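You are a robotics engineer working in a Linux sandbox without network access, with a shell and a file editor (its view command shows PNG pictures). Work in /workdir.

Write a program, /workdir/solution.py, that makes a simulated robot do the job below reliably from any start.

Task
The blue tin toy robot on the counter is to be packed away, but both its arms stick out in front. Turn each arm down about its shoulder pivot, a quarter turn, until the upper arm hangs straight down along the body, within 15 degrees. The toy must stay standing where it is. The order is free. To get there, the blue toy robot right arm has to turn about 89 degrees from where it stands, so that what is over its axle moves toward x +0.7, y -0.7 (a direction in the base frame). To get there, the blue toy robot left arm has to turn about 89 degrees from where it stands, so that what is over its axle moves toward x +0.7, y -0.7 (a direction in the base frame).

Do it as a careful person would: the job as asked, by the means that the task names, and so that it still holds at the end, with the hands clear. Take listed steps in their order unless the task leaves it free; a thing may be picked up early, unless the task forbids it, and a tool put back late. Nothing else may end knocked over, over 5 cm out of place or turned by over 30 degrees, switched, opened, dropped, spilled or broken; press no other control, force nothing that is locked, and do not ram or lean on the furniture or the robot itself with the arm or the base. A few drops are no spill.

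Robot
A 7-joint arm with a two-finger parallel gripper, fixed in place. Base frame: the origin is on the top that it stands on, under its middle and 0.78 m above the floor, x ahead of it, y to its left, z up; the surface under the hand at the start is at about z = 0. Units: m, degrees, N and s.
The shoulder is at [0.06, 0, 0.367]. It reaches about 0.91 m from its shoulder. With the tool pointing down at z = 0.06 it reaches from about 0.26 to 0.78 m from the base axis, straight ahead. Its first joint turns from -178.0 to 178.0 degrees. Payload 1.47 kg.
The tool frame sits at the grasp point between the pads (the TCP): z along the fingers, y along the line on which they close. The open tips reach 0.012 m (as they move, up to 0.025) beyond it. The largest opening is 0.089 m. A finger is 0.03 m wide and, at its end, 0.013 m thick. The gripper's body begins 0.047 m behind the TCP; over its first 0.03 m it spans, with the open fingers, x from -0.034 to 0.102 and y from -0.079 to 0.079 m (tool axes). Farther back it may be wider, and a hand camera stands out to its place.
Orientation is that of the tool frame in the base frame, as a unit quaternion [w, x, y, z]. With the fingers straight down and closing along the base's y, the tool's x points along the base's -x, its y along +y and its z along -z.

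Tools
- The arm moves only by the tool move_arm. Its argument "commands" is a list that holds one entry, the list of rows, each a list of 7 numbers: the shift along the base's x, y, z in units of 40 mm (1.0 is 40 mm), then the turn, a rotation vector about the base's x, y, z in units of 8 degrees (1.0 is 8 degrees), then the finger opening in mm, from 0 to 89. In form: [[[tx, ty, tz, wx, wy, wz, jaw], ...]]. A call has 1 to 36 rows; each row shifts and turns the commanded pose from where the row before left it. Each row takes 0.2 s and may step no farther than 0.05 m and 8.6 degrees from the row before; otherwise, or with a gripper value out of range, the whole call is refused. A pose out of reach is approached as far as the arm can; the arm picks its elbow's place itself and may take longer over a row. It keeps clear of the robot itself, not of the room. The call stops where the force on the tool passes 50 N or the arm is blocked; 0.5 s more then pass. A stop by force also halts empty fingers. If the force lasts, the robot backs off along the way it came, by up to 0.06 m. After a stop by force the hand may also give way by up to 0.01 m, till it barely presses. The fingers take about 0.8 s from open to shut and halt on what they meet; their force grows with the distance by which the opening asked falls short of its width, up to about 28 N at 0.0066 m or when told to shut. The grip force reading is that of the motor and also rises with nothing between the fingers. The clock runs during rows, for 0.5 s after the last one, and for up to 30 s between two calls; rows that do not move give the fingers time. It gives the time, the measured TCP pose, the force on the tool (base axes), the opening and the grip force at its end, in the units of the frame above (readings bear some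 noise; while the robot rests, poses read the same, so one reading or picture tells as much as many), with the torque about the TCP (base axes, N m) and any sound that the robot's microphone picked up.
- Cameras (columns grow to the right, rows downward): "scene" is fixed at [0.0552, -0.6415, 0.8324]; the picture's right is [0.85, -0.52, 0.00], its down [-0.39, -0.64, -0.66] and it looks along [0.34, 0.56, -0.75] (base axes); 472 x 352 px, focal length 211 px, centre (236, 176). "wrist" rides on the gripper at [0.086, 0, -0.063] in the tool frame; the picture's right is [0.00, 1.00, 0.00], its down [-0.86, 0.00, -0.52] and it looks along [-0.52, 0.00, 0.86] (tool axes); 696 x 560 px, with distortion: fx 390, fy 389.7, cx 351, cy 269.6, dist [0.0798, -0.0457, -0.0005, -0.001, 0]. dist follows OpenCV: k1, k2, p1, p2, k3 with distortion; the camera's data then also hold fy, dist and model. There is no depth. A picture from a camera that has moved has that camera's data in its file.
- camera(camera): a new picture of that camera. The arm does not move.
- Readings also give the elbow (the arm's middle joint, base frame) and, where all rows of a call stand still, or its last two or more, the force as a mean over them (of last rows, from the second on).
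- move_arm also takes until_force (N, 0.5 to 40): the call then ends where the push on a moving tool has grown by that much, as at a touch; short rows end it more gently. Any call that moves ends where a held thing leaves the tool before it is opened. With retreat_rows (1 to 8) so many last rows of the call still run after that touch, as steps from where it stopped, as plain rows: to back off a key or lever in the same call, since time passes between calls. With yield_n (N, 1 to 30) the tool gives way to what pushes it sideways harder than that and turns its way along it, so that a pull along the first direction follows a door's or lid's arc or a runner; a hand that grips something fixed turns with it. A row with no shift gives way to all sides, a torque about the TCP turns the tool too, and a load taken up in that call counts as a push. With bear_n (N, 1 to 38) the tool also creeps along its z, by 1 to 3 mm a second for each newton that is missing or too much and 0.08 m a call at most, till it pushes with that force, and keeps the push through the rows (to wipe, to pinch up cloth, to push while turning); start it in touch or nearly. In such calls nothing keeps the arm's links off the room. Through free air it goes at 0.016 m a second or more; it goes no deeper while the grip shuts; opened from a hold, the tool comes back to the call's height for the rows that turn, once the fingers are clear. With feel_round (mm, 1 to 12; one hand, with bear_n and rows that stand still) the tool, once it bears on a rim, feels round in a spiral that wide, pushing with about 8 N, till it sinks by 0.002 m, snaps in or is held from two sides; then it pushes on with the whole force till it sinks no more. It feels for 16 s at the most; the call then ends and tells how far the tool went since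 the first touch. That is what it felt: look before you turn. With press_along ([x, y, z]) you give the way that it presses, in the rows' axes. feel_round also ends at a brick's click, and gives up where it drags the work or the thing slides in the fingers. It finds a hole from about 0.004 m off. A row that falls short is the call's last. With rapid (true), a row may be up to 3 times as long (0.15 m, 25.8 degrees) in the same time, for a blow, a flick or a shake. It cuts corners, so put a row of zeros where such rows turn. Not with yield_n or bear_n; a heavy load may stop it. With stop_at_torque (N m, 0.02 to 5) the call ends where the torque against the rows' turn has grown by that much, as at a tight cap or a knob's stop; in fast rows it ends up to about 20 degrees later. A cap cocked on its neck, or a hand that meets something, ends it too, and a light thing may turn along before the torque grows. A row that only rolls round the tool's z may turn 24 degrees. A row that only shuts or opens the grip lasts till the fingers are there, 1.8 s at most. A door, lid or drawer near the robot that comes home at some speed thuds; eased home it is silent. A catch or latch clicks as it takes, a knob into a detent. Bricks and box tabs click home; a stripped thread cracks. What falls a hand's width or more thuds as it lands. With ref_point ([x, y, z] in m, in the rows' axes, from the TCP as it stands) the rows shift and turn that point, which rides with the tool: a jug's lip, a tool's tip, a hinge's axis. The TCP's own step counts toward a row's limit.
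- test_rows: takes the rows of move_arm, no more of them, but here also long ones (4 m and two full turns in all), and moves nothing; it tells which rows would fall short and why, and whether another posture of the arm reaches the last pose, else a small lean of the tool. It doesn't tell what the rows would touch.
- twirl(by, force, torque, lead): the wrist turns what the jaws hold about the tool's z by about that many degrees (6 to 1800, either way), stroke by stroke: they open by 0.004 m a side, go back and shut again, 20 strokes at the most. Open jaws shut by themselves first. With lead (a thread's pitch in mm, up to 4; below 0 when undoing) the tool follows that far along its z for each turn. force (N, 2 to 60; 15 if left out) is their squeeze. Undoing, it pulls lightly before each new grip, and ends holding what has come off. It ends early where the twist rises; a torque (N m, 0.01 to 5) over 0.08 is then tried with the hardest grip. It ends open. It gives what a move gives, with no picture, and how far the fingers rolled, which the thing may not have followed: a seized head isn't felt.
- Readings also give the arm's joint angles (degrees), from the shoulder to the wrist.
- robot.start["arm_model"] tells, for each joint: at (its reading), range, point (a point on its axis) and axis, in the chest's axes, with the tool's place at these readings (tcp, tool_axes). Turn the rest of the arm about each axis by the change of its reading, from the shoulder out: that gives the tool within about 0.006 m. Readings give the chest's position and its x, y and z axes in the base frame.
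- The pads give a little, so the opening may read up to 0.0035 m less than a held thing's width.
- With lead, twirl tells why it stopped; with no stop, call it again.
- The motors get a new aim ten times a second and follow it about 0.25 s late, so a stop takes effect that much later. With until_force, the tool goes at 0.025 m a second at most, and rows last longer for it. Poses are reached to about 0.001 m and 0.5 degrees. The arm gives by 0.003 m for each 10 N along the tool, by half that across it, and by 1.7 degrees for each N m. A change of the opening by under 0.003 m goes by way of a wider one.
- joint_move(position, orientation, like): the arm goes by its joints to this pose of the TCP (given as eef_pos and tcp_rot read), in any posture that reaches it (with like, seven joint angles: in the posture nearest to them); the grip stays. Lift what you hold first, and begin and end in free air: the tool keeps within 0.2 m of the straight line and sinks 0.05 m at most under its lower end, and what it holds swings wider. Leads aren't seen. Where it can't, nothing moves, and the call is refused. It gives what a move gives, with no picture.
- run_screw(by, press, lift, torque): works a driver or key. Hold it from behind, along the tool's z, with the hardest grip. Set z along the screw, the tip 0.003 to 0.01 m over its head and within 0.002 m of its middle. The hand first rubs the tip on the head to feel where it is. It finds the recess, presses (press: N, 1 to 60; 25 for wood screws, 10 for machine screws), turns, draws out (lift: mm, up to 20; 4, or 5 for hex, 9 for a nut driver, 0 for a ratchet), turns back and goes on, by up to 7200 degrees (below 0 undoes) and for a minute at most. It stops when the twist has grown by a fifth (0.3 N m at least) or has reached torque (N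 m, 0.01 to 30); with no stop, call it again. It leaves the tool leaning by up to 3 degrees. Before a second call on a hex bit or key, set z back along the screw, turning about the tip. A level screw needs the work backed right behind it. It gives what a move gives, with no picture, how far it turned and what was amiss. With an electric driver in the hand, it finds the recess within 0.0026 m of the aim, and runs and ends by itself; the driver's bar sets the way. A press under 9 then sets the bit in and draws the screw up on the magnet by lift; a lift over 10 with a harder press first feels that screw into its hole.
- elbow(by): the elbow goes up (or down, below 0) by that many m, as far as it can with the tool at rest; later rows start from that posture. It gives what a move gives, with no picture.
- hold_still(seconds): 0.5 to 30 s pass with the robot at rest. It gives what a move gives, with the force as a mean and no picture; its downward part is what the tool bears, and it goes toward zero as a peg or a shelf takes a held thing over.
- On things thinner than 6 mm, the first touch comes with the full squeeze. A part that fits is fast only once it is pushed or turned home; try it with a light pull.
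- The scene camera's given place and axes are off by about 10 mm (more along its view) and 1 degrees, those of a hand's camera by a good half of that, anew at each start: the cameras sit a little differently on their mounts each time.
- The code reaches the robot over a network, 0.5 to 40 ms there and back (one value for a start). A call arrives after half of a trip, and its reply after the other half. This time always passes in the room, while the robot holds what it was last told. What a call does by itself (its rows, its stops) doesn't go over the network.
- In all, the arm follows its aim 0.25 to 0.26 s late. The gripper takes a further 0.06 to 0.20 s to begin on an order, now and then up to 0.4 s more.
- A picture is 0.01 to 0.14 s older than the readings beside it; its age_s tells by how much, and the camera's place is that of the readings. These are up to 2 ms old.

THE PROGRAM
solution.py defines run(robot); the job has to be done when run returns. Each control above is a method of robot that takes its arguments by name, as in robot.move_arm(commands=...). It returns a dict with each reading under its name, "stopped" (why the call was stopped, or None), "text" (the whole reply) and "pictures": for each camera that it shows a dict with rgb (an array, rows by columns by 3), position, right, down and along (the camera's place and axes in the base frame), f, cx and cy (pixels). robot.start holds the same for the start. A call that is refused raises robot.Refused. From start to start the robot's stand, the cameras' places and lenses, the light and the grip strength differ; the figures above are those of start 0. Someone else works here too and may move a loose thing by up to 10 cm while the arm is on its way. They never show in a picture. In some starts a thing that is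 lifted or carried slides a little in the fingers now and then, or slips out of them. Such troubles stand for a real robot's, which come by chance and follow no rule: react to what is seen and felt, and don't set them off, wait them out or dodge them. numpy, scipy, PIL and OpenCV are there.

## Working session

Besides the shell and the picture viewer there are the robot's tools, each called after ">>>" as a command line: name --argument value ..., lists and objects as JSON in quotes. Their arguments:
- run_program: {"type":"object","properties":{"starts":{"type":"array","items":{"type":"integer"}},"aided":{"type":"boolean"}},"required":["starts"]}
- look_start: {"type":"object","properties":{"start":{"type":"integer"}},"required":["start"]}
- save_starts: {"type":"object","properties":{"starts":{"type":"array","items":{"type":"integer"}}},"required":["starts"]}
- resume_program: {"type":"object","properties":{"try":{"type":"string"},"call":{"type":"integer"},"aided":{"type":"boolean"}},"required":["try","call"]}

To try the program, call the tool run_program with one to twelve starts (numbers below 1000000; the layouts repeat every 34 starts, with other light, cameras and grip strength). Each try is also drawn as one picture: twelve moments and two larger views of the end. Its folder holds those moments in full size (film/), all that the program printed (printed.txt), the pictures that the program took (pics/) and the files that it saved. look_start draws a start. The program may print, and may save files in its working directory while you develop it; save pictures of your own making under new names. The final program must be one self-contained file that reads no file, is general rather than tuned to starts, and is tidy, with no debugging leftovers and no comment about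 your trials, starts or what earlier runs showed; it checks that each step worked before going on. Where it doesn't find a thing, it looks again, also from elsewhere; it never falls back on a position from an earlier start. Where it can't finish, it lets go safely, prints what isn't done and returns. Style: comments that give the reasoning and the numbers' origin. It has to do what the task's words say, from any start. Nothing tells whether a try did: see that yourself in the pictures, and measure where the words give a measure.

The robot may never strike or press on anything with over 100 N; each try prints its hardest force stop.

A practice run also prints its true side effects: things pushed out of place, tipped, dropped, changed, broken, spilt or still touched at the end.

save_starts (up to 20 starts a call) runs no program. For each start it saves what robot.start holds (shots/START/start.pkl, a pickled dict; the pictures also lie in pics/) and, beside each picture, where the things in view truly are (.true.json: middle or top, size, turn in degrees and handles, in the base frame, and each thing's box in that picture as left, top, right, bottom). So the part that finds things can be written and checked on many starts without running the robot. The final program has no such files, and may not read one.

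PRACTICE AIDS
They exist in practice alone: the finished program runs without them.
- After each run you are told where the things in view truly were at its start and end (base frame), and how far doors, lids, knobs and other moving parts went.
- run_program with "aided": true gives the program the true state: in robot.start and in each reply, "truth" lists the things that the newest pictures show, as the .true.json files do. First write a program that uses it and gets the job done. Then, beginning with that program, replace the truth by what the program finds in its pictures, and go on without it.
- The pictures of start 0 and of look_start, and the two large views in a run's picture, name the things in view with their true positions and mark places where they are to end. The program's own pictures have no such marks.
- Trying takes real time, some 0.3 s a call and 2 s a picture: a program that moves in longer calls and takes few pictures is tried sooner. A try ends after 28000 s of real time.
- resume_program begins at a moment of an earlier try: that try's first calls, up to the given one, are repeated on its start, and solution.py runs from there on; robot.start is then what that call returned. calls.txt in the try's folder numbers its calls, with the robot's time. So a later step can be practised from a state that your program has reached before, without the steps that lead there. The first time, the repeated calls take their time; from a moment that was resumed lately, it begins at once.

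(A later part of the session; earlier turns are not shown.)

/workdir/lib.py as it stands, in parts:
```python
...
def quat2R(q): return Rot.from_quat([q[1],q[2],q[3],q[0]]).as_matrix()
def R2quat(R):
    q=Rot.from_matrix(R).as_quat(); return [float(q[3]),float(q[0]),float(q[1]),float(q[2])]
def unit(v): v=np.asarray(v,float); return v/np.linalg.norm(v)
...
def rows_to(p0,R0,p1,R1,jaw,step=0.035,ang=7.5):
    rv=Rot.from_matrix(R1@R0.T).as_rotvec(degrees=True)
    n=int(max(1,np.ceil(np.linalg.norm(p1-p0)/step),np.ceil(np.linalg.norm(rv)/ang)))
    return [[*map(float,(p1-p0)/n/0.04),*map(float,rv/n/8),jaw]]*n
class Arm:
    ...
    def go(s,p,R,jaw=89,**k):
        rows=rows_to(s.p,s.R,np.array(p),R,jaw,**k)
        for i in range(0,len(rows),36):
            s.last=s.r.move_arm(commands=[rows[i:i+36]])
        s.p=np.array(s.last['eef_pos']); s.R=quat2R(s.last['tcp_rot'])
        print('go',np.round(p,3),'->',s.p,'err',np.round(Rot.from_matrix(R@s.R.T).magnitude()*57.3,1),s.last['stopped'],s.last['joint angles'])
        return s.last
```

View /workdir/a.png

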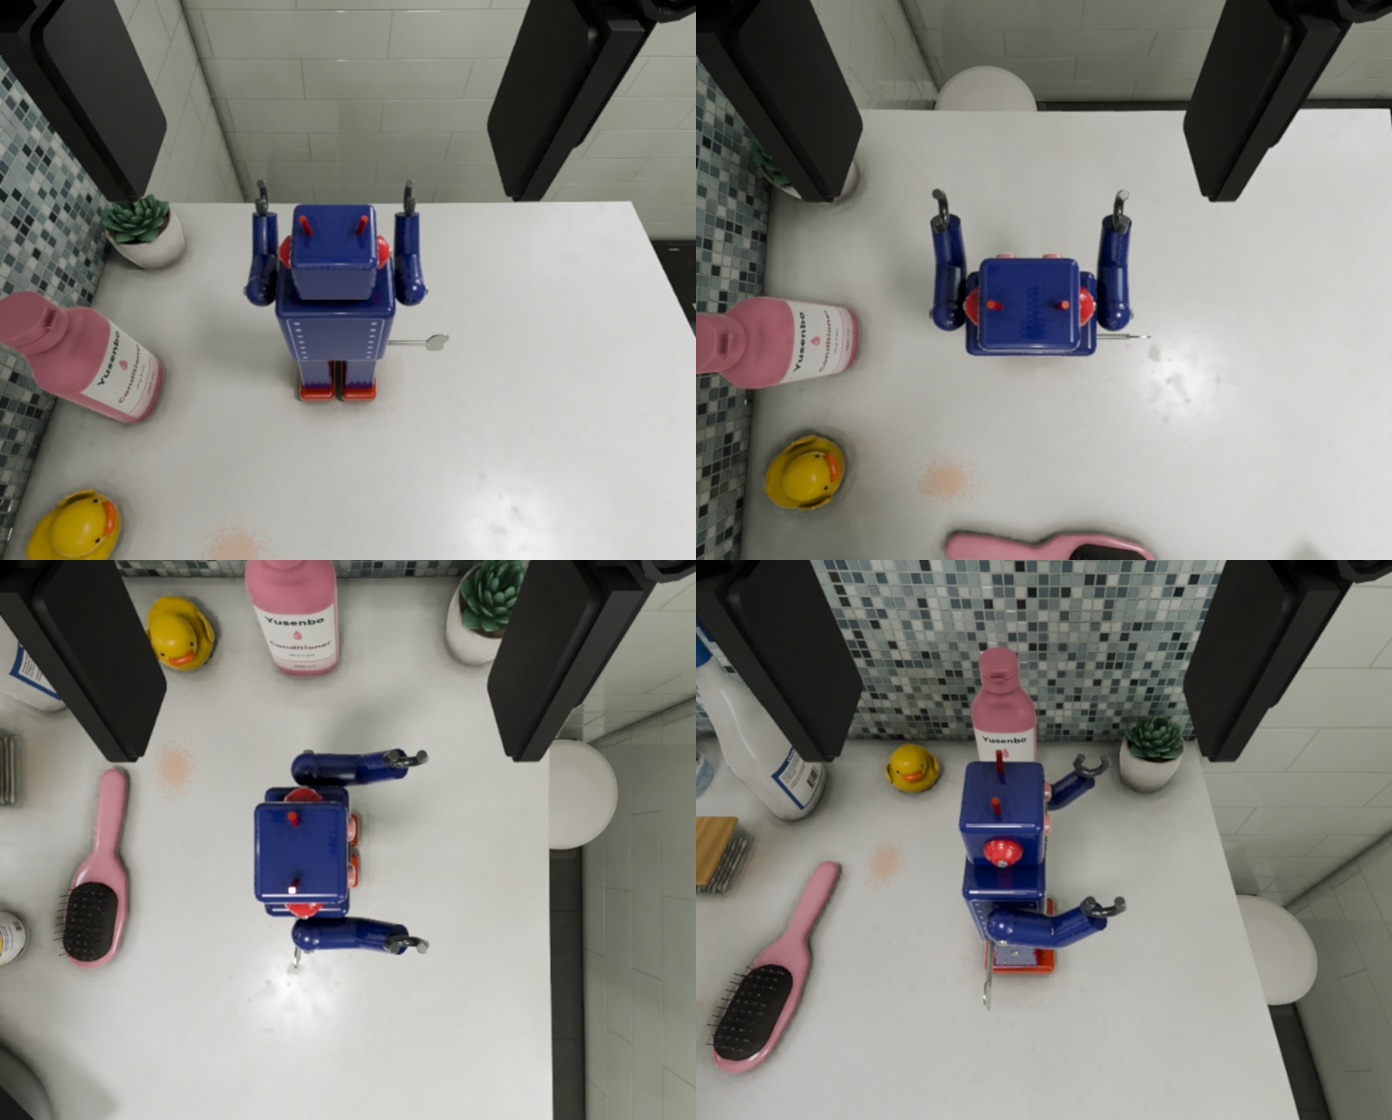

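View /workdir/b.png

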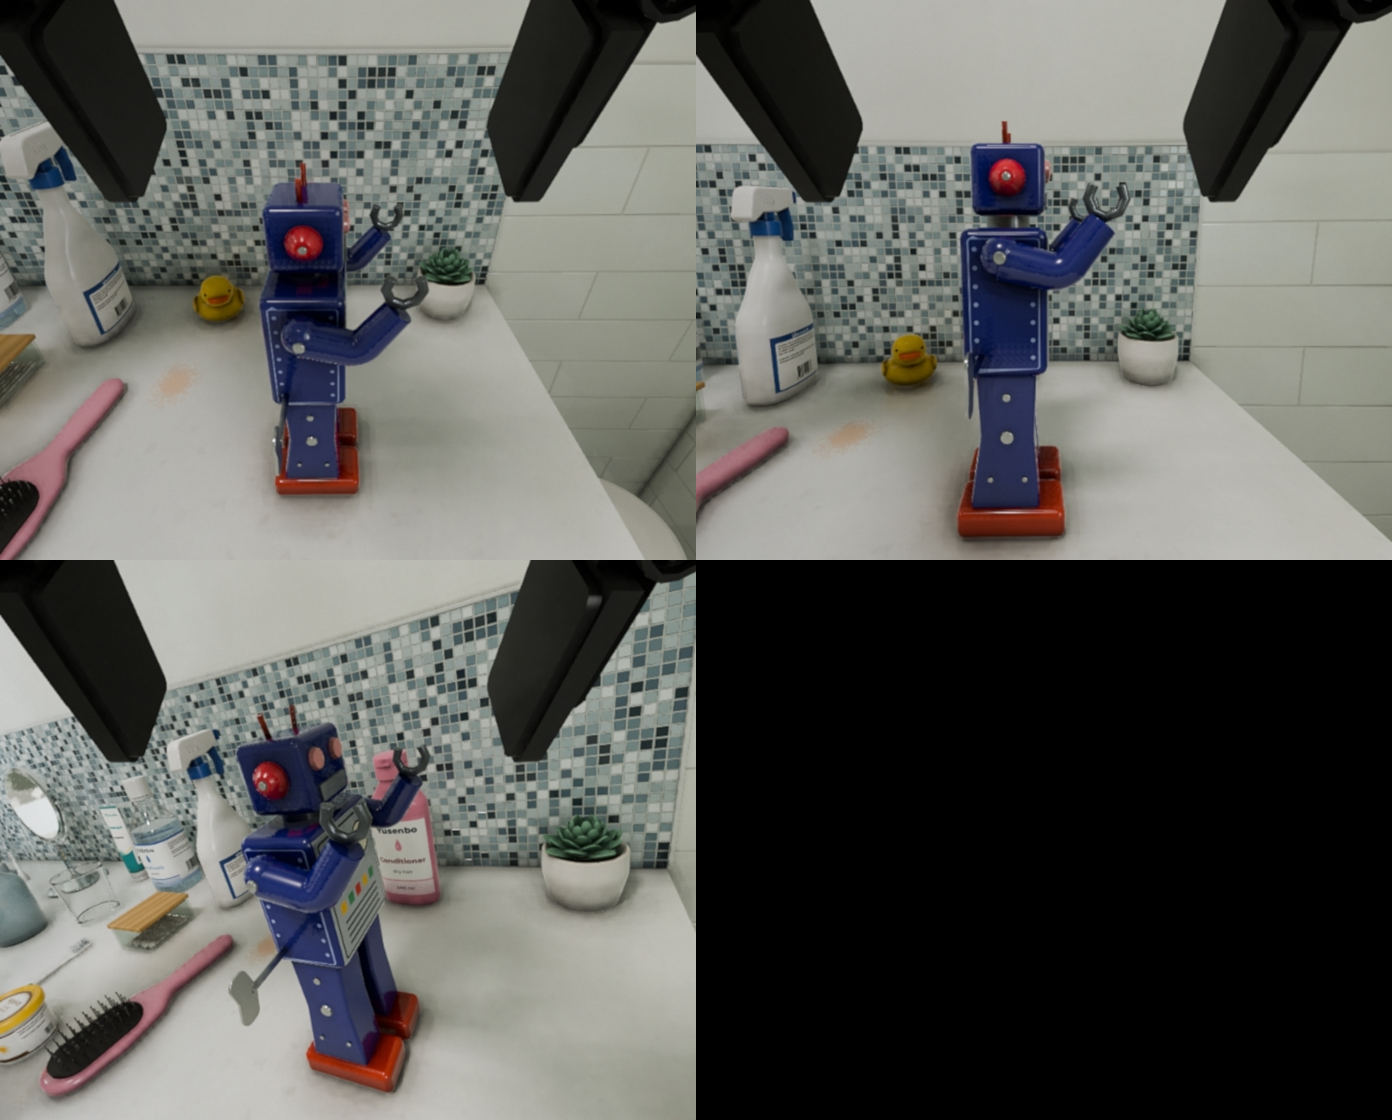

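```bash
cd /workdir; cat > vis.py <<'E'
import numpy as np, cv2, pickle
def proj(cam,P):
    P=np.asarray(P,float); d=P-cam['position']
    z=d@cam['along']; x=d@cam['right']/z; y=d@cam['down']/z
    if 'dist' in cam:
        k1,k2,p1,p2,k3=cam['dist']; r2=x*x+y*y; g=1+k1*r2+k2*r2*r2+k3*r2**3
        x,y=x*g+2*p1*x*y+p2*(r2+2*x*x), y*g+p1*(r2+2*y*y)+2*p2*x*y
    return np.stack([cam['f']*x+cam['cx'],cam.get('fy',cam['f'])*y+cam['cy']],-1)
def rect(cam,o,u,v,ur,vr,s=5000,grid=0.01):
    a=np.arange(ur[0],ur[1],1/s); b=np.arange(vr[1],vr[0],-1/s)
    P=o+a[None,:,None]*u+b[:,None,None]*v
    uv=proj(cam,P).astype(np.float32)
    im=cv2.remap(cam['rgb'][:,:,::-1],uv[...,0],uv[...,1],cv2.INTER_CUBIC)
    im=(255*(im/255.)**0.7).astype(np.uint8); g=im.copy()
    for t in np.arange(np.ceil(ur[0]/grid),ur[1]/grid):
        x=int((t*grid-ur[0])*s); cv2.line(g,(x,0),(x,9999),(0,255,0),1); cv2.putText(im,str(int(round(t*grid*1000))),(x+1,12),0,0.4,(0,0,255)); cv2.putText(g,str(int(round(t*grid*1000))),(x+1,12),0,0.4,(0,0,255))
    for t in np.arange(np.ceil(vr[0]/grid),vr[1]/grid):
        y=int((vr[1]-t*grid)*s); cv2.line(g,(0,y),(9999,y),(0,255,0),1); cv2.putText(im,str(int(round(t*grid*1000))),(1,y-1),0,0.4,(0,0,255));cv2.putText(g,str(int(round(t*grid*1000))),(1,y-1),0,0.4,(0,0,255))
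    return cv2.addWeighted(im,0.7,g,0.3,0)
F=np.array([1,-1,0])/2**.5; L=np.array([1,1,0])/2**.5; Z=np.array([0,0,1.])
E
python - <<'E'
from vis import *
sh=pickle.load(open('runs/004_start2/shots.pkl','rb'))
print(sh[0]['taken'],sh[0]['text'], [t for t in sh[0]['truth']['things'] if 'toy' in t['name']] if isinstance(sh[0]['truth'],dict) else sh[0]['truth'][:3])
C=[s['pictures']['wrist'] for s in sh]
c=np.array([0.5375,-0.071,0])
a=rect(C[5],c-0.057*L,F,Z,(-0.05,0.1),(0.11,0.30))
b=rect(C[1],c+0.205*Z,F,L,(-0.05,0.1),(-0.095,0.095))
cv2.imwrite('a.png',np.hstack([a[:940],b[:940]]))
E
```

```text
 taken [{'name': 'blue toy robot right arm', 'centre': [0.518, -0.133, 0.203], 'moves': 'turns', 'axis': [-0.71, -0.71, 0.0], 'pivot': [0.497, -0.111, 0.205], 'now': 89.1, 'shut_open': [0.0, 120.0]}, {'name': 'blue toy robot left arm', 'centre': [0.6, -0.051, 0.203], 'moves': 'turns', 'axis': [-0.71, -0.71, 0.0], 'pivot': [0.578, -0.031, 0.205], 'now': 89.1, 'shut_open': [0.0, 120.0]}, {'name': 'blue toy robot', 'centre': [0.539, -0.072, 0.145], 'size': [0.088, 0.078, 0.289], 'yaw': 45.0, 'tilt': 0, 'foot_top_z': [0.0, 0.289]}]
```

View /workdir/a.png

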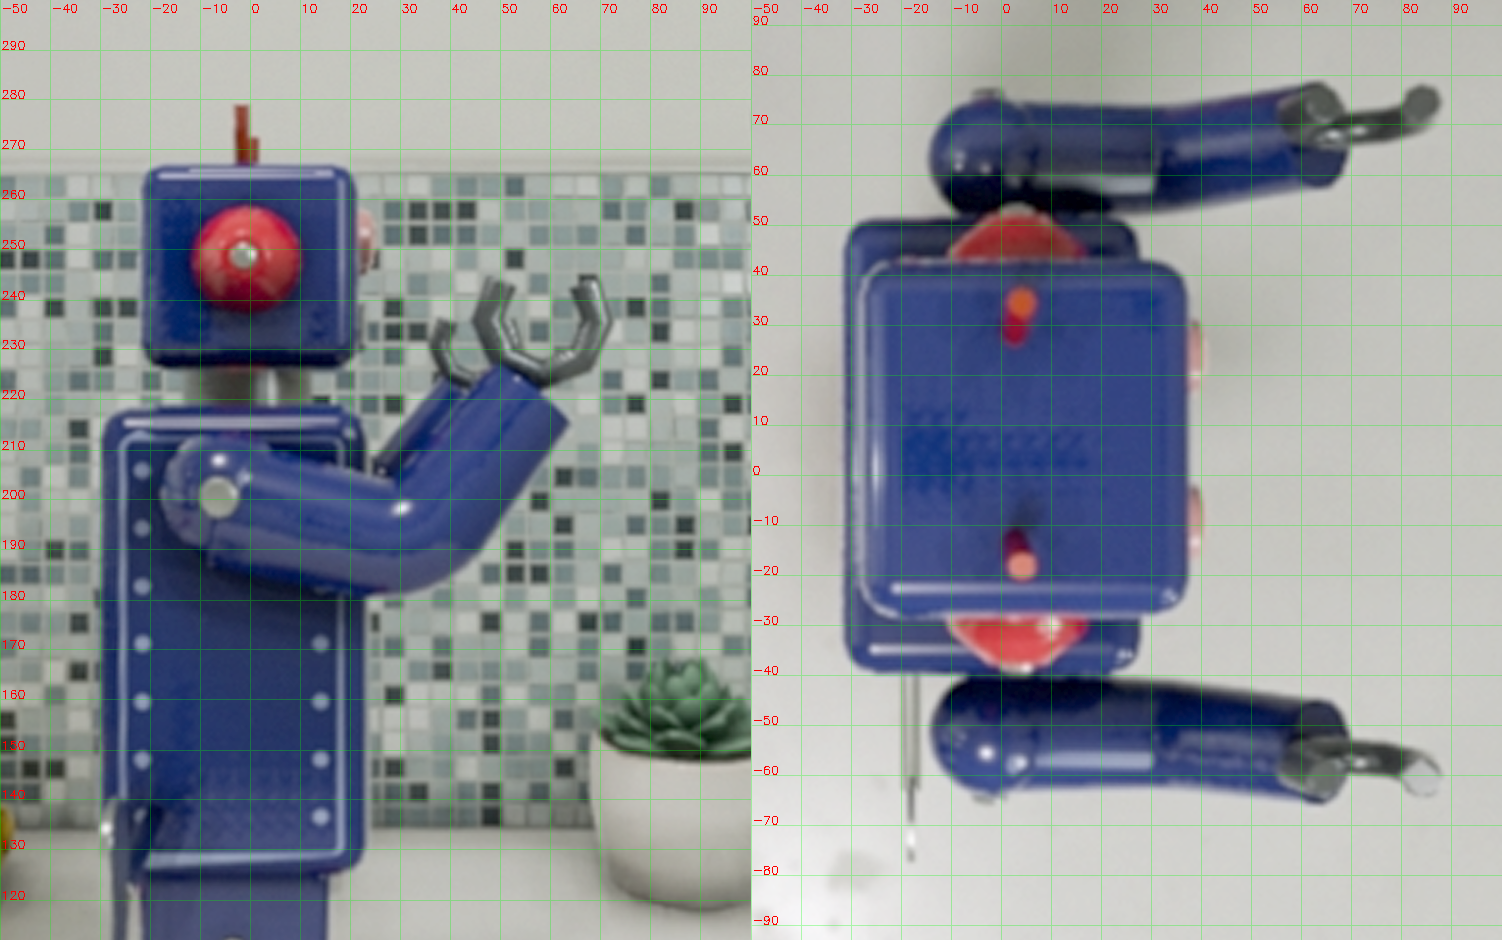

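```bash
cd /workdir; cat > kin.py <<'E'
import numpy as np,pickle
from scipy.spatial.transform import Rotation as Rot
from scipy.optimize import least_squares
class Kin:
    def __init__(s,start):
        m=start['arm_model']; s.at=np.array(m['at']); s.pt=np.array(m['point']); s.ax=np.array(m['axis']); s.rng=np.array(m['range'])
        s.tcp=np.array(m['tcp']); s.R=np.array(m['tool_axes']).T; s.o=np.array(start['chest position'])
    def fk(s,q):
        R=np.eye(3); t=s.o.copy(); pts=[]
        for i in range(7):
            pts.append(R@s.pt[i]+t)
            Q=Rot.from_rotvec(s.ax[i]/np.linalg.norm(s.ax[i])*np.radians(q[i]-s.at[i])).as_matrix()
            t=t+R@(s.pt[i]-Q@s.pt[i]); R=R@Q
        return R@s.tcp+t,R@s.R,np.array(pts)
    def ik(s,p,R,q0):
        def f(q):
            a,b,_=s.fk(q)
            return np.r_[(a-p)*1000,Rot.from_matrix(b@R.T).as_rotvec()*300,0.02*q[2],0.002*(q-q0)]
        r=least_squares(f,q0,bounds=(s.rng[:,0],s.rng[:,1])); return r.x,np.linalg.norm(r.fun[:6])
E
python - <<'E'
from kin import *
from vis import F,L,Z
np.set_printoptions(precision=3,suppress=True,linewidth=200)
K=Kin(pickle.load(open('shots/2/start.pkl','rb')))
c=np.array([0.5375,-0.071,0])
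for l in (-0.06,0.06):
 for f,z,t in [(0.07,0.4,0),(0.065,0.28,0),(0.065,0.28,20),(0.06,0.17,30),(0.06,0.17,45),(0.06,0.17,60)]:
    zz=-Z*np.cos(np.radians(t))-F*np.sin(np.radians(t)); y=-L; x=np.cross(y,zz)
    if x@F<0: y=-y;x=-x
    R=np.column_stack([x,y,zz]); q,e=K.ik(c+f*F+l*L+z*Z,R,np.array([-10,10,0,100,0,70,40.]))
    print(l,f,z,t,np.round(q),round(e,2),((K.fk(q)[2][3:]-c)@np.array([F,L,Z]).T).round(2).tolist())
E
```

```text
-0.06 0.07 0.4 0 [-19.   6.  -0.  97.   0.  76.  26.] 0.0 [[-0.31, -0.25, 0.65], [0.0, -0.09, 0.65], [0.0, -0.09, 0.65], [0.07, -0.06, 0.55]]
-0.06 0.065 0.28 0 [-18.  10.  -0. 113.   0.  57.  27.] 0.0 [[-0.3, -0.24, 0.65], [-0.0, -0.09, 0.53], [-0.0, -0.09, 0.53], [0.07, -0.06, 0.43]]
-0.06 0.065 0.28 20 [-22.  24.  -0.  91.   8.  83.  21.] 0.0 [[-0.23, -0.22, 0.61], [0.08, -0.09, 0.54], [0.08, -0.09, 0.54], [0.12, -0.06, 0.42]]
-0.06 0.06 0.17 30 [-23.  39.   0.  87.  11.  82.  18.] 0.0 [[-0.18, -0.2, 0.56], [0.12, -0.08, 0.42], [0.12, -0.08, 0.42], [0.13, -0.06, 0.3]]
-0.06 0.06 0.17 45 [-25.  55.   0.  64.  14. 104.  18.] 0.0 [[-0.13, -0.2, 0.49], [0.18, -0.08, 0.4], [0.18, -0.08, 0.4], [0.17, -0.06, 0.28]]
-0.06 0.06 0.17 60 [-32.  82.  24.  23.   2. 131.  29.] 6.51 [[-0.1, -0.2, 0.36], [0.23, -0.1, 0.35], [0.23, -0.1, 0.35], [0.18, -0.06, 0.25]]
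0.06 0.07 0.4 0 [-8. 20.  0. 80. -0. 81. 37.] 0.0 [[-0.27, -0.2, 0.63], [0.01, 0.01, 0.65], [0.01, 0.01, 0.65], [0.07, 0.06, 0.55]]
0.06 0.065 0.28 0 [-8. 21.  0. 97. -0. 62. 37.] 0.0 [[-0.26, -0.19, 0.62], [0.0, 0.01, 0.53], [0.0, 0.01, 0.53], [0.07, 0.06, 0.43]]
0.06 0.065 0.28 20 [-12.  37.   0.  72.  11.  88.  31.] 0.0 [[-0.2, -0.17, 0.57], [0.09, 0.02, 0.53], [0.09, 0.02, 0.53], [0.12, 0.06, 0.42]]
0.06 0.06 0.17 30 [-14.  51.   0.  67.  15.  88.  27.] 0.0 [[-0.16, -0.15, 0.51], [0.13, 0.02, 0.42], [0.13, 0.02, 0.42], [0.13, 0.06, 0.3]]
0.06 0.06 0.17 45 [-21.  79.  22.  23.   3. 117.  37.] 3.65 [[-0.12, -0.15, 0.38], [0.19, 0.01, 0.39], [0.19, 0.01, 0.39], [0.16, 0.06, 0.28]]
0.06 0.06 0.17 60 [-26.  83.  35.  23.   1. 123.  41.] 40.91 [[-0.12, -0.16, 0.36], [0.2, -0.02, 0.35], [0.2, -0.02, 0.35], [0.15, 0.04, 0.25]]
```

```bash
cd /workdir; cat > ex2.py <<'E'
F=unit([1,-1,0]); L=unit([1,1,0]); Z=np.array([0,0,1.])
def toolR(t):
    t=np.radians(t); zz=-Z*np.cos(t)-F*np.sin(t); y=-L
    return np.column_stack([np.cross(y,zz),y,zz])
def show(r,tag=''):
    T={t['name']:t for t in r['truth']}
    g=lambda n,k: T.get(n,{}).get(k)
    print(tag,'R',g('blue toy robot right arm','now'),'L',g('blue toy robot left arm','now'),'toy',g('blue toy robot','centre'),g('blue toy robot','yaw'),g('blue toy robot','tilt'),'piv',g('blue toy robot right arm','pivot'),g('blue toy robot left arm','pivot'))
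def run(robot):
    a=Arm(robot)
    T={t['name']:t for t in robot.start['truth']}
    pr=np.array(T['blue toy robot right arm']['pivot']); pl=np.array(T['blue toy robot left arm']['pivot'])
    c=(pr+pl)/2; c[2]=0
    p=c+Z*0.40+F*0.0
    r=robot.joint_move(position=list(map(float,p)),orientation=R2quat(toolR(0)),like=[-10,5,0,97,0,78,35]); print(r['text'])
    a.p=np.array(r['eef_pos']); a.R=quat2R(r['tcp_rot'])
    shots=[]
    def snap(tag=''):
        r=robot.camera(camera='wrist'); r['arm']=a.last.copy(); r['arm'].pop('pictures'); shots.append(r); show(r,tag)
    snap()
    for piv in (pr,pl):
        def pose(phi,gap=0):
            t=10+20*np.clip(phi,0,89)/89; R=toolR(t); f=np.radians(phi)
            C=piv+F*(0.065*np.cos(f)+0.036*np.sin(f))+Z*(-0.065*np.sin(f)+0.036*np.cos(f))
            return C-R[:,2]*(0.014+0.0245+gap),R
        a.go(*pose(0,0.07),jaw=0); snap('above')
        a.go(*pose(0,0.005),jaw=0,step=0.015); snap('near')
        for phi in range(0,90,10):
            a.go(*pose(phi),jaw=0,step=0.004); print(a.last['force'],a.last['torque']); snap(phi)
        a.go(*pose(80,0.03),jaw=0,step=0.01); snap('off')
        a.go(*pose(0,0.07),jaw=0,step=0.02)
    pickle.dump(shots,open('shots.pkl','wb'))
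E
cat lib.py ex2.py > solution.py
```

```text
(no output)
```

>>> run_program --starts '[3]' --aided true

```text
start 3: the program ran to its end; ended at 41 s after 52 calls; force stops 0; side effects: none; picture: runs/005_start3/film.png
truly, at the start (base frame, m): blue toy robot right arm middle [0.518, -0.204, 0.203], turned to 89.1 degrees (shut 0.0, open 120.0); blue toy robot left arm middle [0.6, -0.122, 0.203], turned to 89.1 degrees (shut 0.0, open 120.0); spray bottle middle [0.467, 0.24, 0.135], turned -135.0 degrees; cotton bud box lid middle [0.329, 0.201, 0.042], turned 45.0 degrees; conditioner bottle flip lid middle [0.686, 0.035, 0.2], turned to -0.0 degrees (shut 0.0, open 150.0); lid middle [0.198, 0.057, 0.048], turned -45.0 degrees; cotton bud box middle [0.329, 0.201, 0.02], turned 45.0 degrees; hairbrush middle [0.34, 0.028, 0.02], turned -143.0 degrees; blue toy robot middle [0.539, -0.143, 0.145], turned 45.0 degrees; winding key middle [0.468, -0.189, 0.135], turned to -0.0 degrees (shut 0.0, open 360.0); mouthwash bottle middle [0.354, 0.368, 0.107], turned -45.0 degrees; body butter jar middle [0.198, 0.057, 0.025], turned -45.0 degrees; rubber duck middle [0.594, 0.141, 0.038], turned -115.0 degrees; conditioner bottle middle [0.686, 0.035, 0.097], turned -45.0 degrees; toothbrush middle [0.163, 0.177, 0.008], turned 53.0 degrees; tumbler middle [0.212, 0.354, 0.046], turned -45.0 degrees
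truly, at the end (base frame, m): blue toy robot right arm middle [0.499, -0.185, 0.175], turned to 9.3 degrees (shut 0.0, open 120.0); blue toy robot left arm middle [0.581, -0.103, 0.175], turned to 10.2 degrees (shut 0.0, open 120.0); blue toy robot middle [0.539, -0.143, 0.145], turned 45.0 degrees; conditioner bottle flip lid middle [0.686, 0.035, 0.2], turned to -0.0 degrees (shut 0.0, open 150.0); winding key middle [0.468, -0.189, 0.135], turned to -0.0 degrees (shut 0.0, open 360.0); conditioner bottle middle [0.686, 0.035, 0.097], turned -45.0 degrees; succulent middle [0.845, -0.089, 0.053], turned -45.0 degrees; rubber duck middle [0.594, 0.141, 0.038], turned -115.0 degrees
truly, parts that move: blue toy robot right arm turns from 0 (shut) to 120 (open) degrees: 89.1 at the start, 9.3 to 89.1 on the way, 9.3 at the end; blue toy robot left arm turns from 0 (shut) to 120 (open) degrees: 89.1 at the start, 10.2 to 89.1 on the way, 10.2 at the end; conditioner bottle flip lid turns from 0 (shut) to 150 (open) degrees: -0 at the start, -0 to -0 on the way, -0 at the end; winding key turns from 0 (shut) to 360 (open) degrees: -0 at the start, -0 to -0 on the way, -0 at the end; spray bottle trigger turns from 0 (shut) to 20 (open) degrees: -0 at the start, -0 to -0 on the way, -0 at the end
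96] err 0.4 None [-15.2, 32.8, -2.3, 78.2, 6.1, 77.9, 26.5]
[-0.6, 0.1, 0.3] [0.01, -0.01, 0.02]
0 R 9.3 L 88.9 toy [0.539, -0.143, 0.145] 45.0 0 piv [0.497, -0.182, 0.205] [0.578, -0.101, 0.205]
go [ 0.633 -0.156  0.267] -> [ 0.6332 -0.1555  0.2666] err 0.2 None [-16.0, 36.6, -2.0, 74.1, 6.8, 80.2, 25.5]
[0.0, 0.2, -0.3] [0.0, 0.03, -0.01]
10 R 9.3 L 85.0 toy [0.539, -0.143, 0.145] 45.0 0 piv [0.497, -0.182, 0.205] [0.578, -0.101, 0.205]
go [ 0.637 -0.16   0.254] -> [ 0.6359 -0.1617  0.2542] err 0.3 None [-17.0, 40.9, -1.8, 69.0, 7.4, 83.5, 24.8]
[-0.6, 0.0, 0.3] [0.02, 0.01, 0.01]
20 R 9.3 L 75.4 toy [0.539, -0.143, 0.145] 45.0 0 piv [0.497, -0.182, 0.205] [0.578, -0.101, 0.205]
go [ 0.638 -0.161  0.241] -> [ 0.639  -0.1601  0.2404] err 0.2 None [-17.5, 44.0, -1.4, 66.1, 8.2, 84.9, 24.5]
[-0.4, 0.9, 0.1] [0.0, 0.0, 0.01]
30 R 9.3 L 62.7 toy [0.539, -0.143, 0.145] 45.0 0 piv [0.497, -0.182, 0.205] [0.578, -0.101, 0.205]
go [ 0.638 -0.161  0.227] -> [ 0.6386 -0.1619  0.2272] err 0.2 None [-18.3, 47.4, -1.0, 62.5, 8.8, 87.4, 24.0]
[0.5, 0.3, 1.5] [0.01, 0.0, -0.01]
40 R 9.3 L 52.6 toy [0.539, -0.143, 0.145] 45.0 0 piv [0.497, -0.182, 0.205] [0.578, -0.101, 0.205]
go [ 0.637 -0.16   0.214] -> [ 0.6367 -0.1591  0.2145] err 0.2 None [-18.9, 50.0, -0.6, 60.2, 9.6, 89.2, 23.8]
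[0.5, 0.1, 0.6] [-0.01, 0.03, 0.03]
50 R 9.3 L 40.7 toy [0.539, -0.143, 0.145] 45.0 0 piv [0.497, -0.182, 0.205] [0.578, -0.101, 0.205]
go [ 0.634 -0.157  0.202] -> [ 0.6337 -0.1566  0.202 ] err 0.1 None [-19.2, 52.2, -0.3, 58.6, 10.1, 90.7, 23.7]
[-0.2, -0.8, -0.5] [0.03, -0.02, -0.01]
60 R 9.3 L 30.4 toy [0.539, -0.143, 0.145] 45.0 0 piv [0.497, -0.182, 0.205] [0.578, -0.101, 0.205]
go [ 0.629 -0.152  0.191] -> [ 0.6296 -0.1533  0.1906] err 0.2 None [-19.7, 54.2, 0.1, 57.3, 10.8, 92.2, 23.7]
[0.1, -0.9, 0.0] [0.0, -0.01, -0.02]
70 R 9.3 L 19.5 toy [0.539, -0.143, 0.145] 45.0 0 piv [0.497, -0.182, 0.205] [0.578, -0.101, 0.205]
go [ 0.624 -0.147  0.181] -> [ 0.6239 -0.1475  0.1823] err 0.3 None [-19.9, 55.3, 0.5, 57.0, 11.3, 93.4, 23.7]
[0.2, -0.1, -0.7] [0.0, 0.01, -0.01]
80 R 9.3 L 10.2 toy [0.539, -0.143, 0.145] 45.0 0 piv [0.497, -0.182, 0.205] [0.578, -0.101, 0.205]
go [ 0.634 -0.157  0.208] -> [ 0.6337 -0.1567  0.2067] err 0.2 None [-20.4, 59.0, 0.6, 46.4, 10.9, 100.1, 24.3]
off R 9.3 L 10.2 toy [0.539, -0.143, 0.145] 45.0 0 piv [0.497, -0.182, 0.205] [0.578, -0.101, 0.205]
go [ 0.637 -0.16   0.348] -> [ 0.6358 -0.16    0.3477] err 0.4 None [-15.8, 34.4, -2.5, 64.6, 5.8, 89.7, 26.5]
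```

```bash
cd /workdir; grep -E " R " runs/005_start3/printed.txt | head -16; python - <<'E'
import cv2,numpy as np,pickle
sh=pickle.load(open('runs/005_start3/shots.pkl','rb'))
ims=[cv2.resize(sh[i]['pictures']['wrist']['rgb'][::-1,::-1,::-1],None,fx=0.75,fy=0.75,interpolation=cv2.INTER_AREA) for i in (0,1,2,6,11,12,13,19,24)]
cv2.imwrite('a.png',np.vstack([np.hstack(ims[i:i+3]) for i in (0,3,6)]))
E
```

```text
 R 89.1 L 89.1 toy [0.539, -0.143, 0.145] 45.0 0 piv [0.497, -0.182, 0.205] [0.578, -0.101, 0.205]
above R 89.1 L 89.1 toy [0.539, -0.143, 0.145] 45.0 0 piv [0.497, -0.182, 0.205] [0.578, -0.101, 0.205]
near R 89.1 L 89.1 toy [0.539, -0.143, 0.145] 45.0 0 piv [0.497, -0.182, 0.205] [0.578, -0.101, 0.205]
0 R 89.1 L 89.1 toy [0.539, -0.143, 0.145] 45.0 0 piv [0.497, -0.182, 0.205] [0.578, -0.101, 0.205]
10 R 84.2 L 89.1 toy [0.539, -0.143, 0.145] 45.0 0 piv [0.497, -0.182, 0.205] [0.578, -0.101, 0.205]
20 R 75.2 L 89.1 toy [0.539, -0.143, 0.145] 45.0 0 piv [0.497, -0.182, 0.205] [0.578, -0.101, 0.205]
30 R 64.1 L 89.0 toy [0.539, -0.143, 0.145] 45.0 0 piv [0.497, -0.182, 0.205] [0.578, -0.101, 0.205]
40 R 52.9 L 89.0 toy [0.539, -0.143, 0.145] 45.0 0 piv [0.497, -0.182, 0.205] [0.578, -0.101, 0.205]
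50 R 41.3 L 89.0 toy [0.539, -0.143, 0.145] 45.0 0 piv [0.497, -0.182, 0.205] [0.578, -0.101, 0.205]
60 R 30.5 L 89.0 toy [0.539, -0.143, 0.145] 45.0 0 piv [0.497, -0.182, 0.205] [0.578, -0.101, 0.205]
70 R 19.7 L 88.9 toy [0.539, -0.143, 0.145] 45.0 0 piv [0.497, -0.182, 0.205] [0.578, -0.101, 0.205]
80 R 9.3 L 88.9 toy [0.539, -0.143, 0.145] 45.0 0 piv [0.497, -0.182, 0.205] [0.578, -0.101, 0.205]
off R 9.3 L 88.9 toy [0.539, -0.143, 0.145] 45.0 0 piv [0.497, -0.182, 0.205] [0.578, -0.101, 0.205]
above R 9.3 L 88.9 toy [0.539, -0.143, 0.145] 45.0 0 piv [0.497, -0.182, 0.205] [0.578, -0.101, 0.205]
near R 9.3 L 88.9 toy [0.539, -0.143, 0.145] 45.0 0 piv [0.497, -0.182, 0.205] [0.578, -0.101, 0.205]
0 R 9.3 L 88.9 toy [0.539, -0.143, 0.145] 45.0 0 piv [0.497, -0.182, 0.205] [0.578, -0.101, 0.205]
```

View /workdir/a.png

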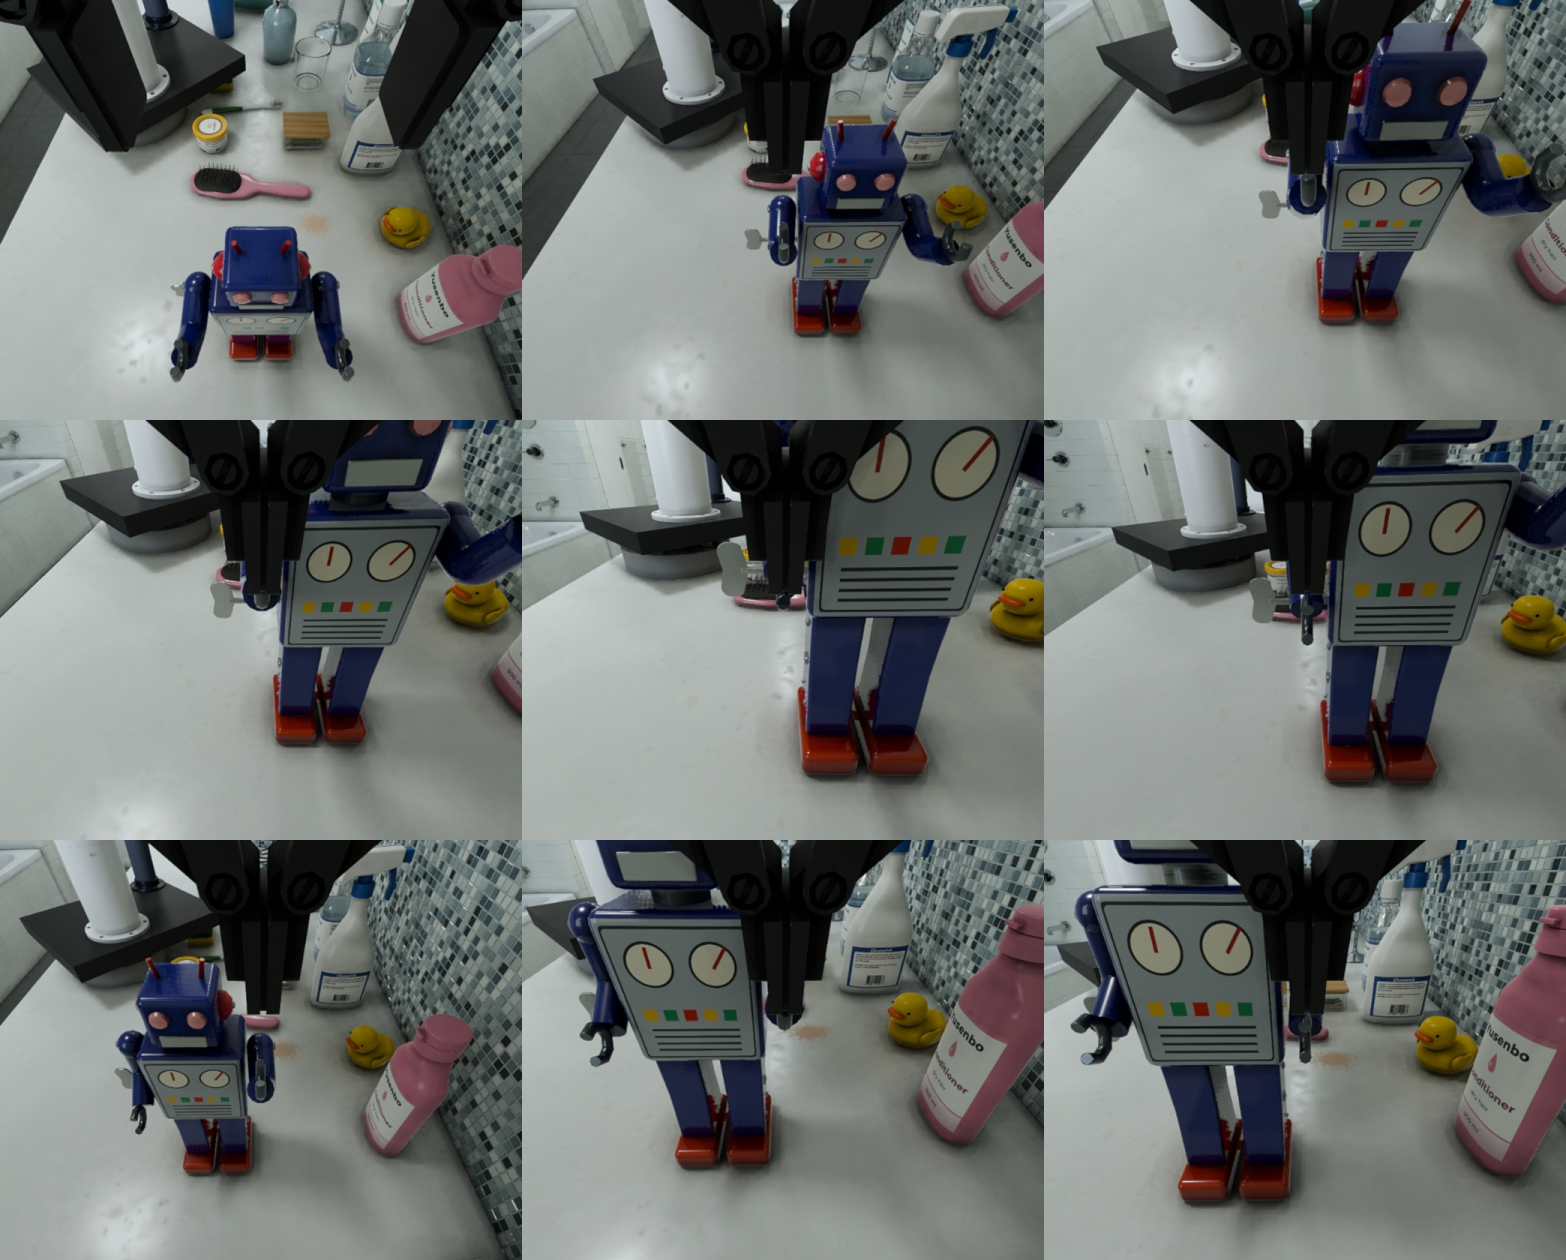

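View /workdir/runs/005_start3/film.png

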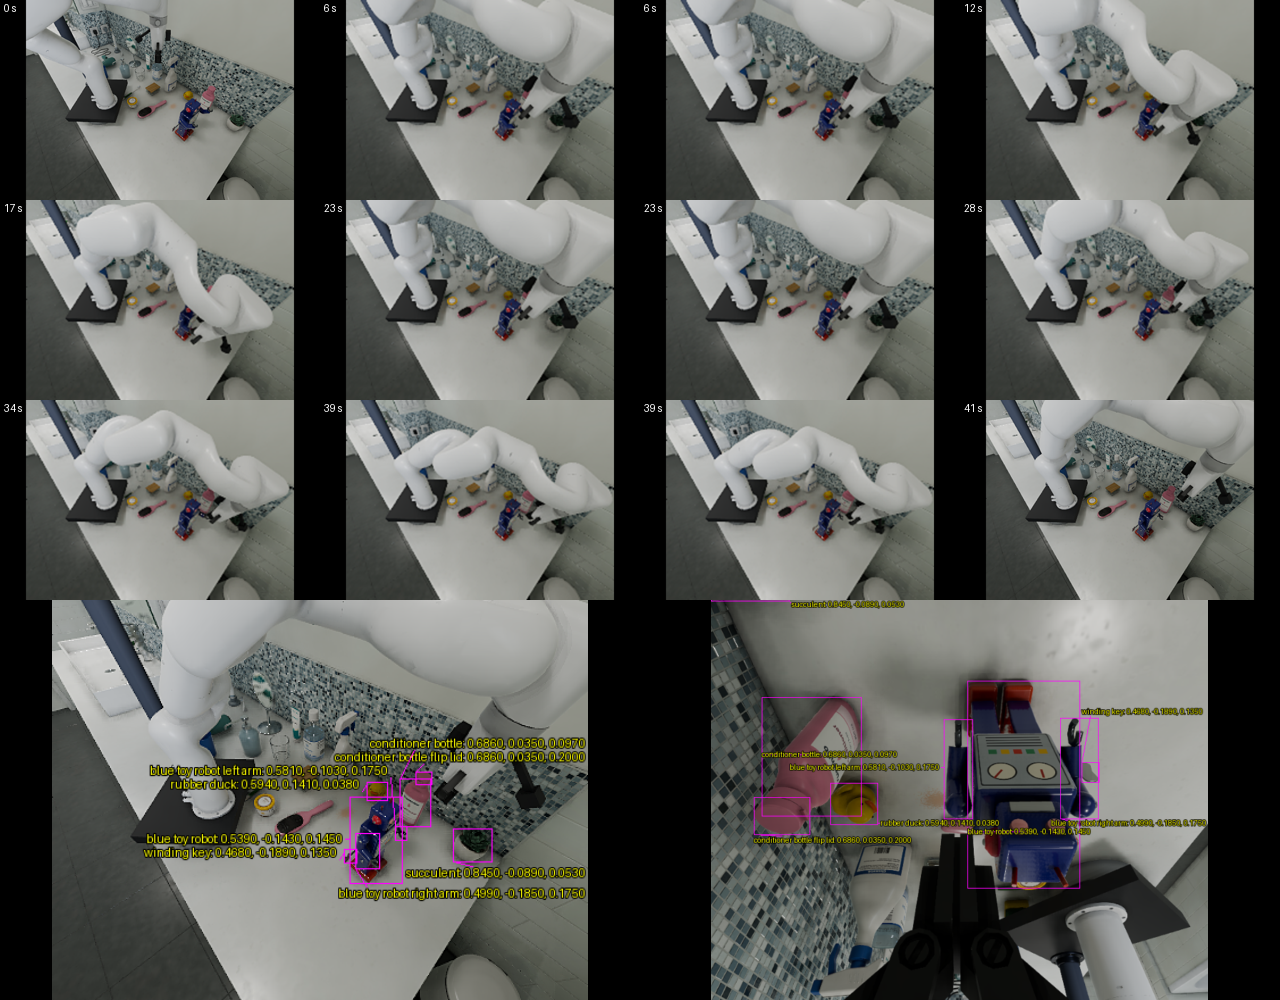

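```bash
cd /workdir; cat > ex3.py <<'E'
F=unit([1,-1,0]); L=unit([1,1,0]); Z=np.array([0,0,1.])
def toolR(t,az=0):
    return (Rot.from_euler('z',az-45,degrees=True)*Rot.from_euler('y',180+0*t,degrees=True)*Rot.from_euler('z',180,degrees=True)*Rot.from_euler('y',-t,degrees=True)).as_matrix()
def show(r,tag=''):
    T={t['name']:t for t in r['truth']}
    g=lambda n,k: T.get(n,{}).get(k)
    print(tag,'R',g('blue toy robot right arm','now'),'L',g('blue toy robot left arm','now'),'toy',g('blue toy robot','centre'),g('blue toy robot','yaw'),g('blue toy robot','tilt'))
    return T
def run(robot):
    a=Arm(robot)
    T=show(robot.start)
    def where(T):
        pr=np.array(T['blue toy robot right arm']['pivot']); pl=np.array(T['blue toy robot left arm']['pivot'])
        c=(pr+pl)/2; c[2]=0; return pr,pl,c
    pr,pl,c=where(T)
    rng=np.random.default_rng(int(a.p[0]*1e4))
    az=np.arctan2(a.p[1],a.p[0])
    a.go([a.p[0],a.p[1],0.45],a.R)
    hub=np.array([0.38,0,0.45])
    a.go(hub,Rot.from_euler('z',-az).as_matrix()@a.R)
    r=robot.joint_move(position=list(map(float,hub)),orientation=R2quat(toolR(0)),like=[0,-15,0,115,0,80,45]); print(r['t'],r['joint angles'])
    a.p=np.array(r['eef_pos']); a.R=quat2R(r['tcp_rot'])
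    shots=[]
    def snap(tag=''):
        r=robot.camera(camera='wrist'); r['arm']=a.last.copy(); r['arm'].pop('pictures'); r['tag']=tag; shots.append(r); return show(r,tag)
    def survey():
        for f,l,z,t,az in [(0.02,0,0.40,0,0),(0.02,-0.17,0.33,35,-90),(0.10,0,0.33,25,0)]:
            a.go(c+F*f+L*l+Z*z,toolR(t,az)); T=snap('view')
        return T
    pr,pl,c=where(survey())
    for piv in (pr,pl):
        err=rng.choice([-1,1],3)*[0.004,0.004,0.0]; print('ERR',err)
        def pose(phi,gap=0):
            t=5+20*np.clip(phi,0,89)/84; R=toolR(t); f=np.radians(phi)
            C=piv+F*(0.065*np.cos(f)+0.036*np.sin(f))+Z*(-0.065*np.sin(f)+0.036*np.cos(f))+err@np.array([F,L,Z])
            return C-R[:,2]*(0.014+0.0245+gap),R
        a.go(*pose(0,0.07),jaw=0); snap('above')
        a.go(*pose(0,0.01),jaw=0,step=0.015); snap('near')
        for seg in ((0,7,14,21,28),(35,42,49,56),(63,70,77,84)):
            rows=[];p,R=a.p,a.R
            for phi in seg:
                p1,R1=pose(phi); rows+=rows_to(p,R,p1,R1,0,step=0.005); p,R=p1,R1
            a.last=robot.move_arm(commands=[rows],until_force=4); a.p=np.array(a.last['eef_pos']); a.R=quat2R(a.last['tcp_rot'])
            print(a.last['stopped'],a.last['force'],np.round((a.p-p)*1000,1)); snap(phi)
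        a.go(*pose(84,0.04),jaw=0,step=0.01); snap('off')
        a.go(*pose(0,0.07),jaw=0,step=0.02)
    survey()
    pickle.dump(shots,open('shots.pkl','wb'))
E
sed -i "s/        print('go'.*/        if s.last['stopped'] or np.linalg.norm(s.p-p)>0.003: print('go',np.round(p,3),'->',s.p,s.last['stopped'],s.last['joint angles'])/" lib.py
cat lib.py ex3.py > solution.py; python -c "
from solution import *
print(toolR(25).round(2)); print(toolR(25,-90).round(2))"
```

```text
[[ 0.64 -0.71 -0.3 ]
 [-0.64 -0.71  0.3 ]
 [-0.42  0.   -0.91]]
[[-0.64 -0.71  0.3 ]
 [-0.64  0.71  0.3 ]
 [-0.42  0.   -0.91]]
```

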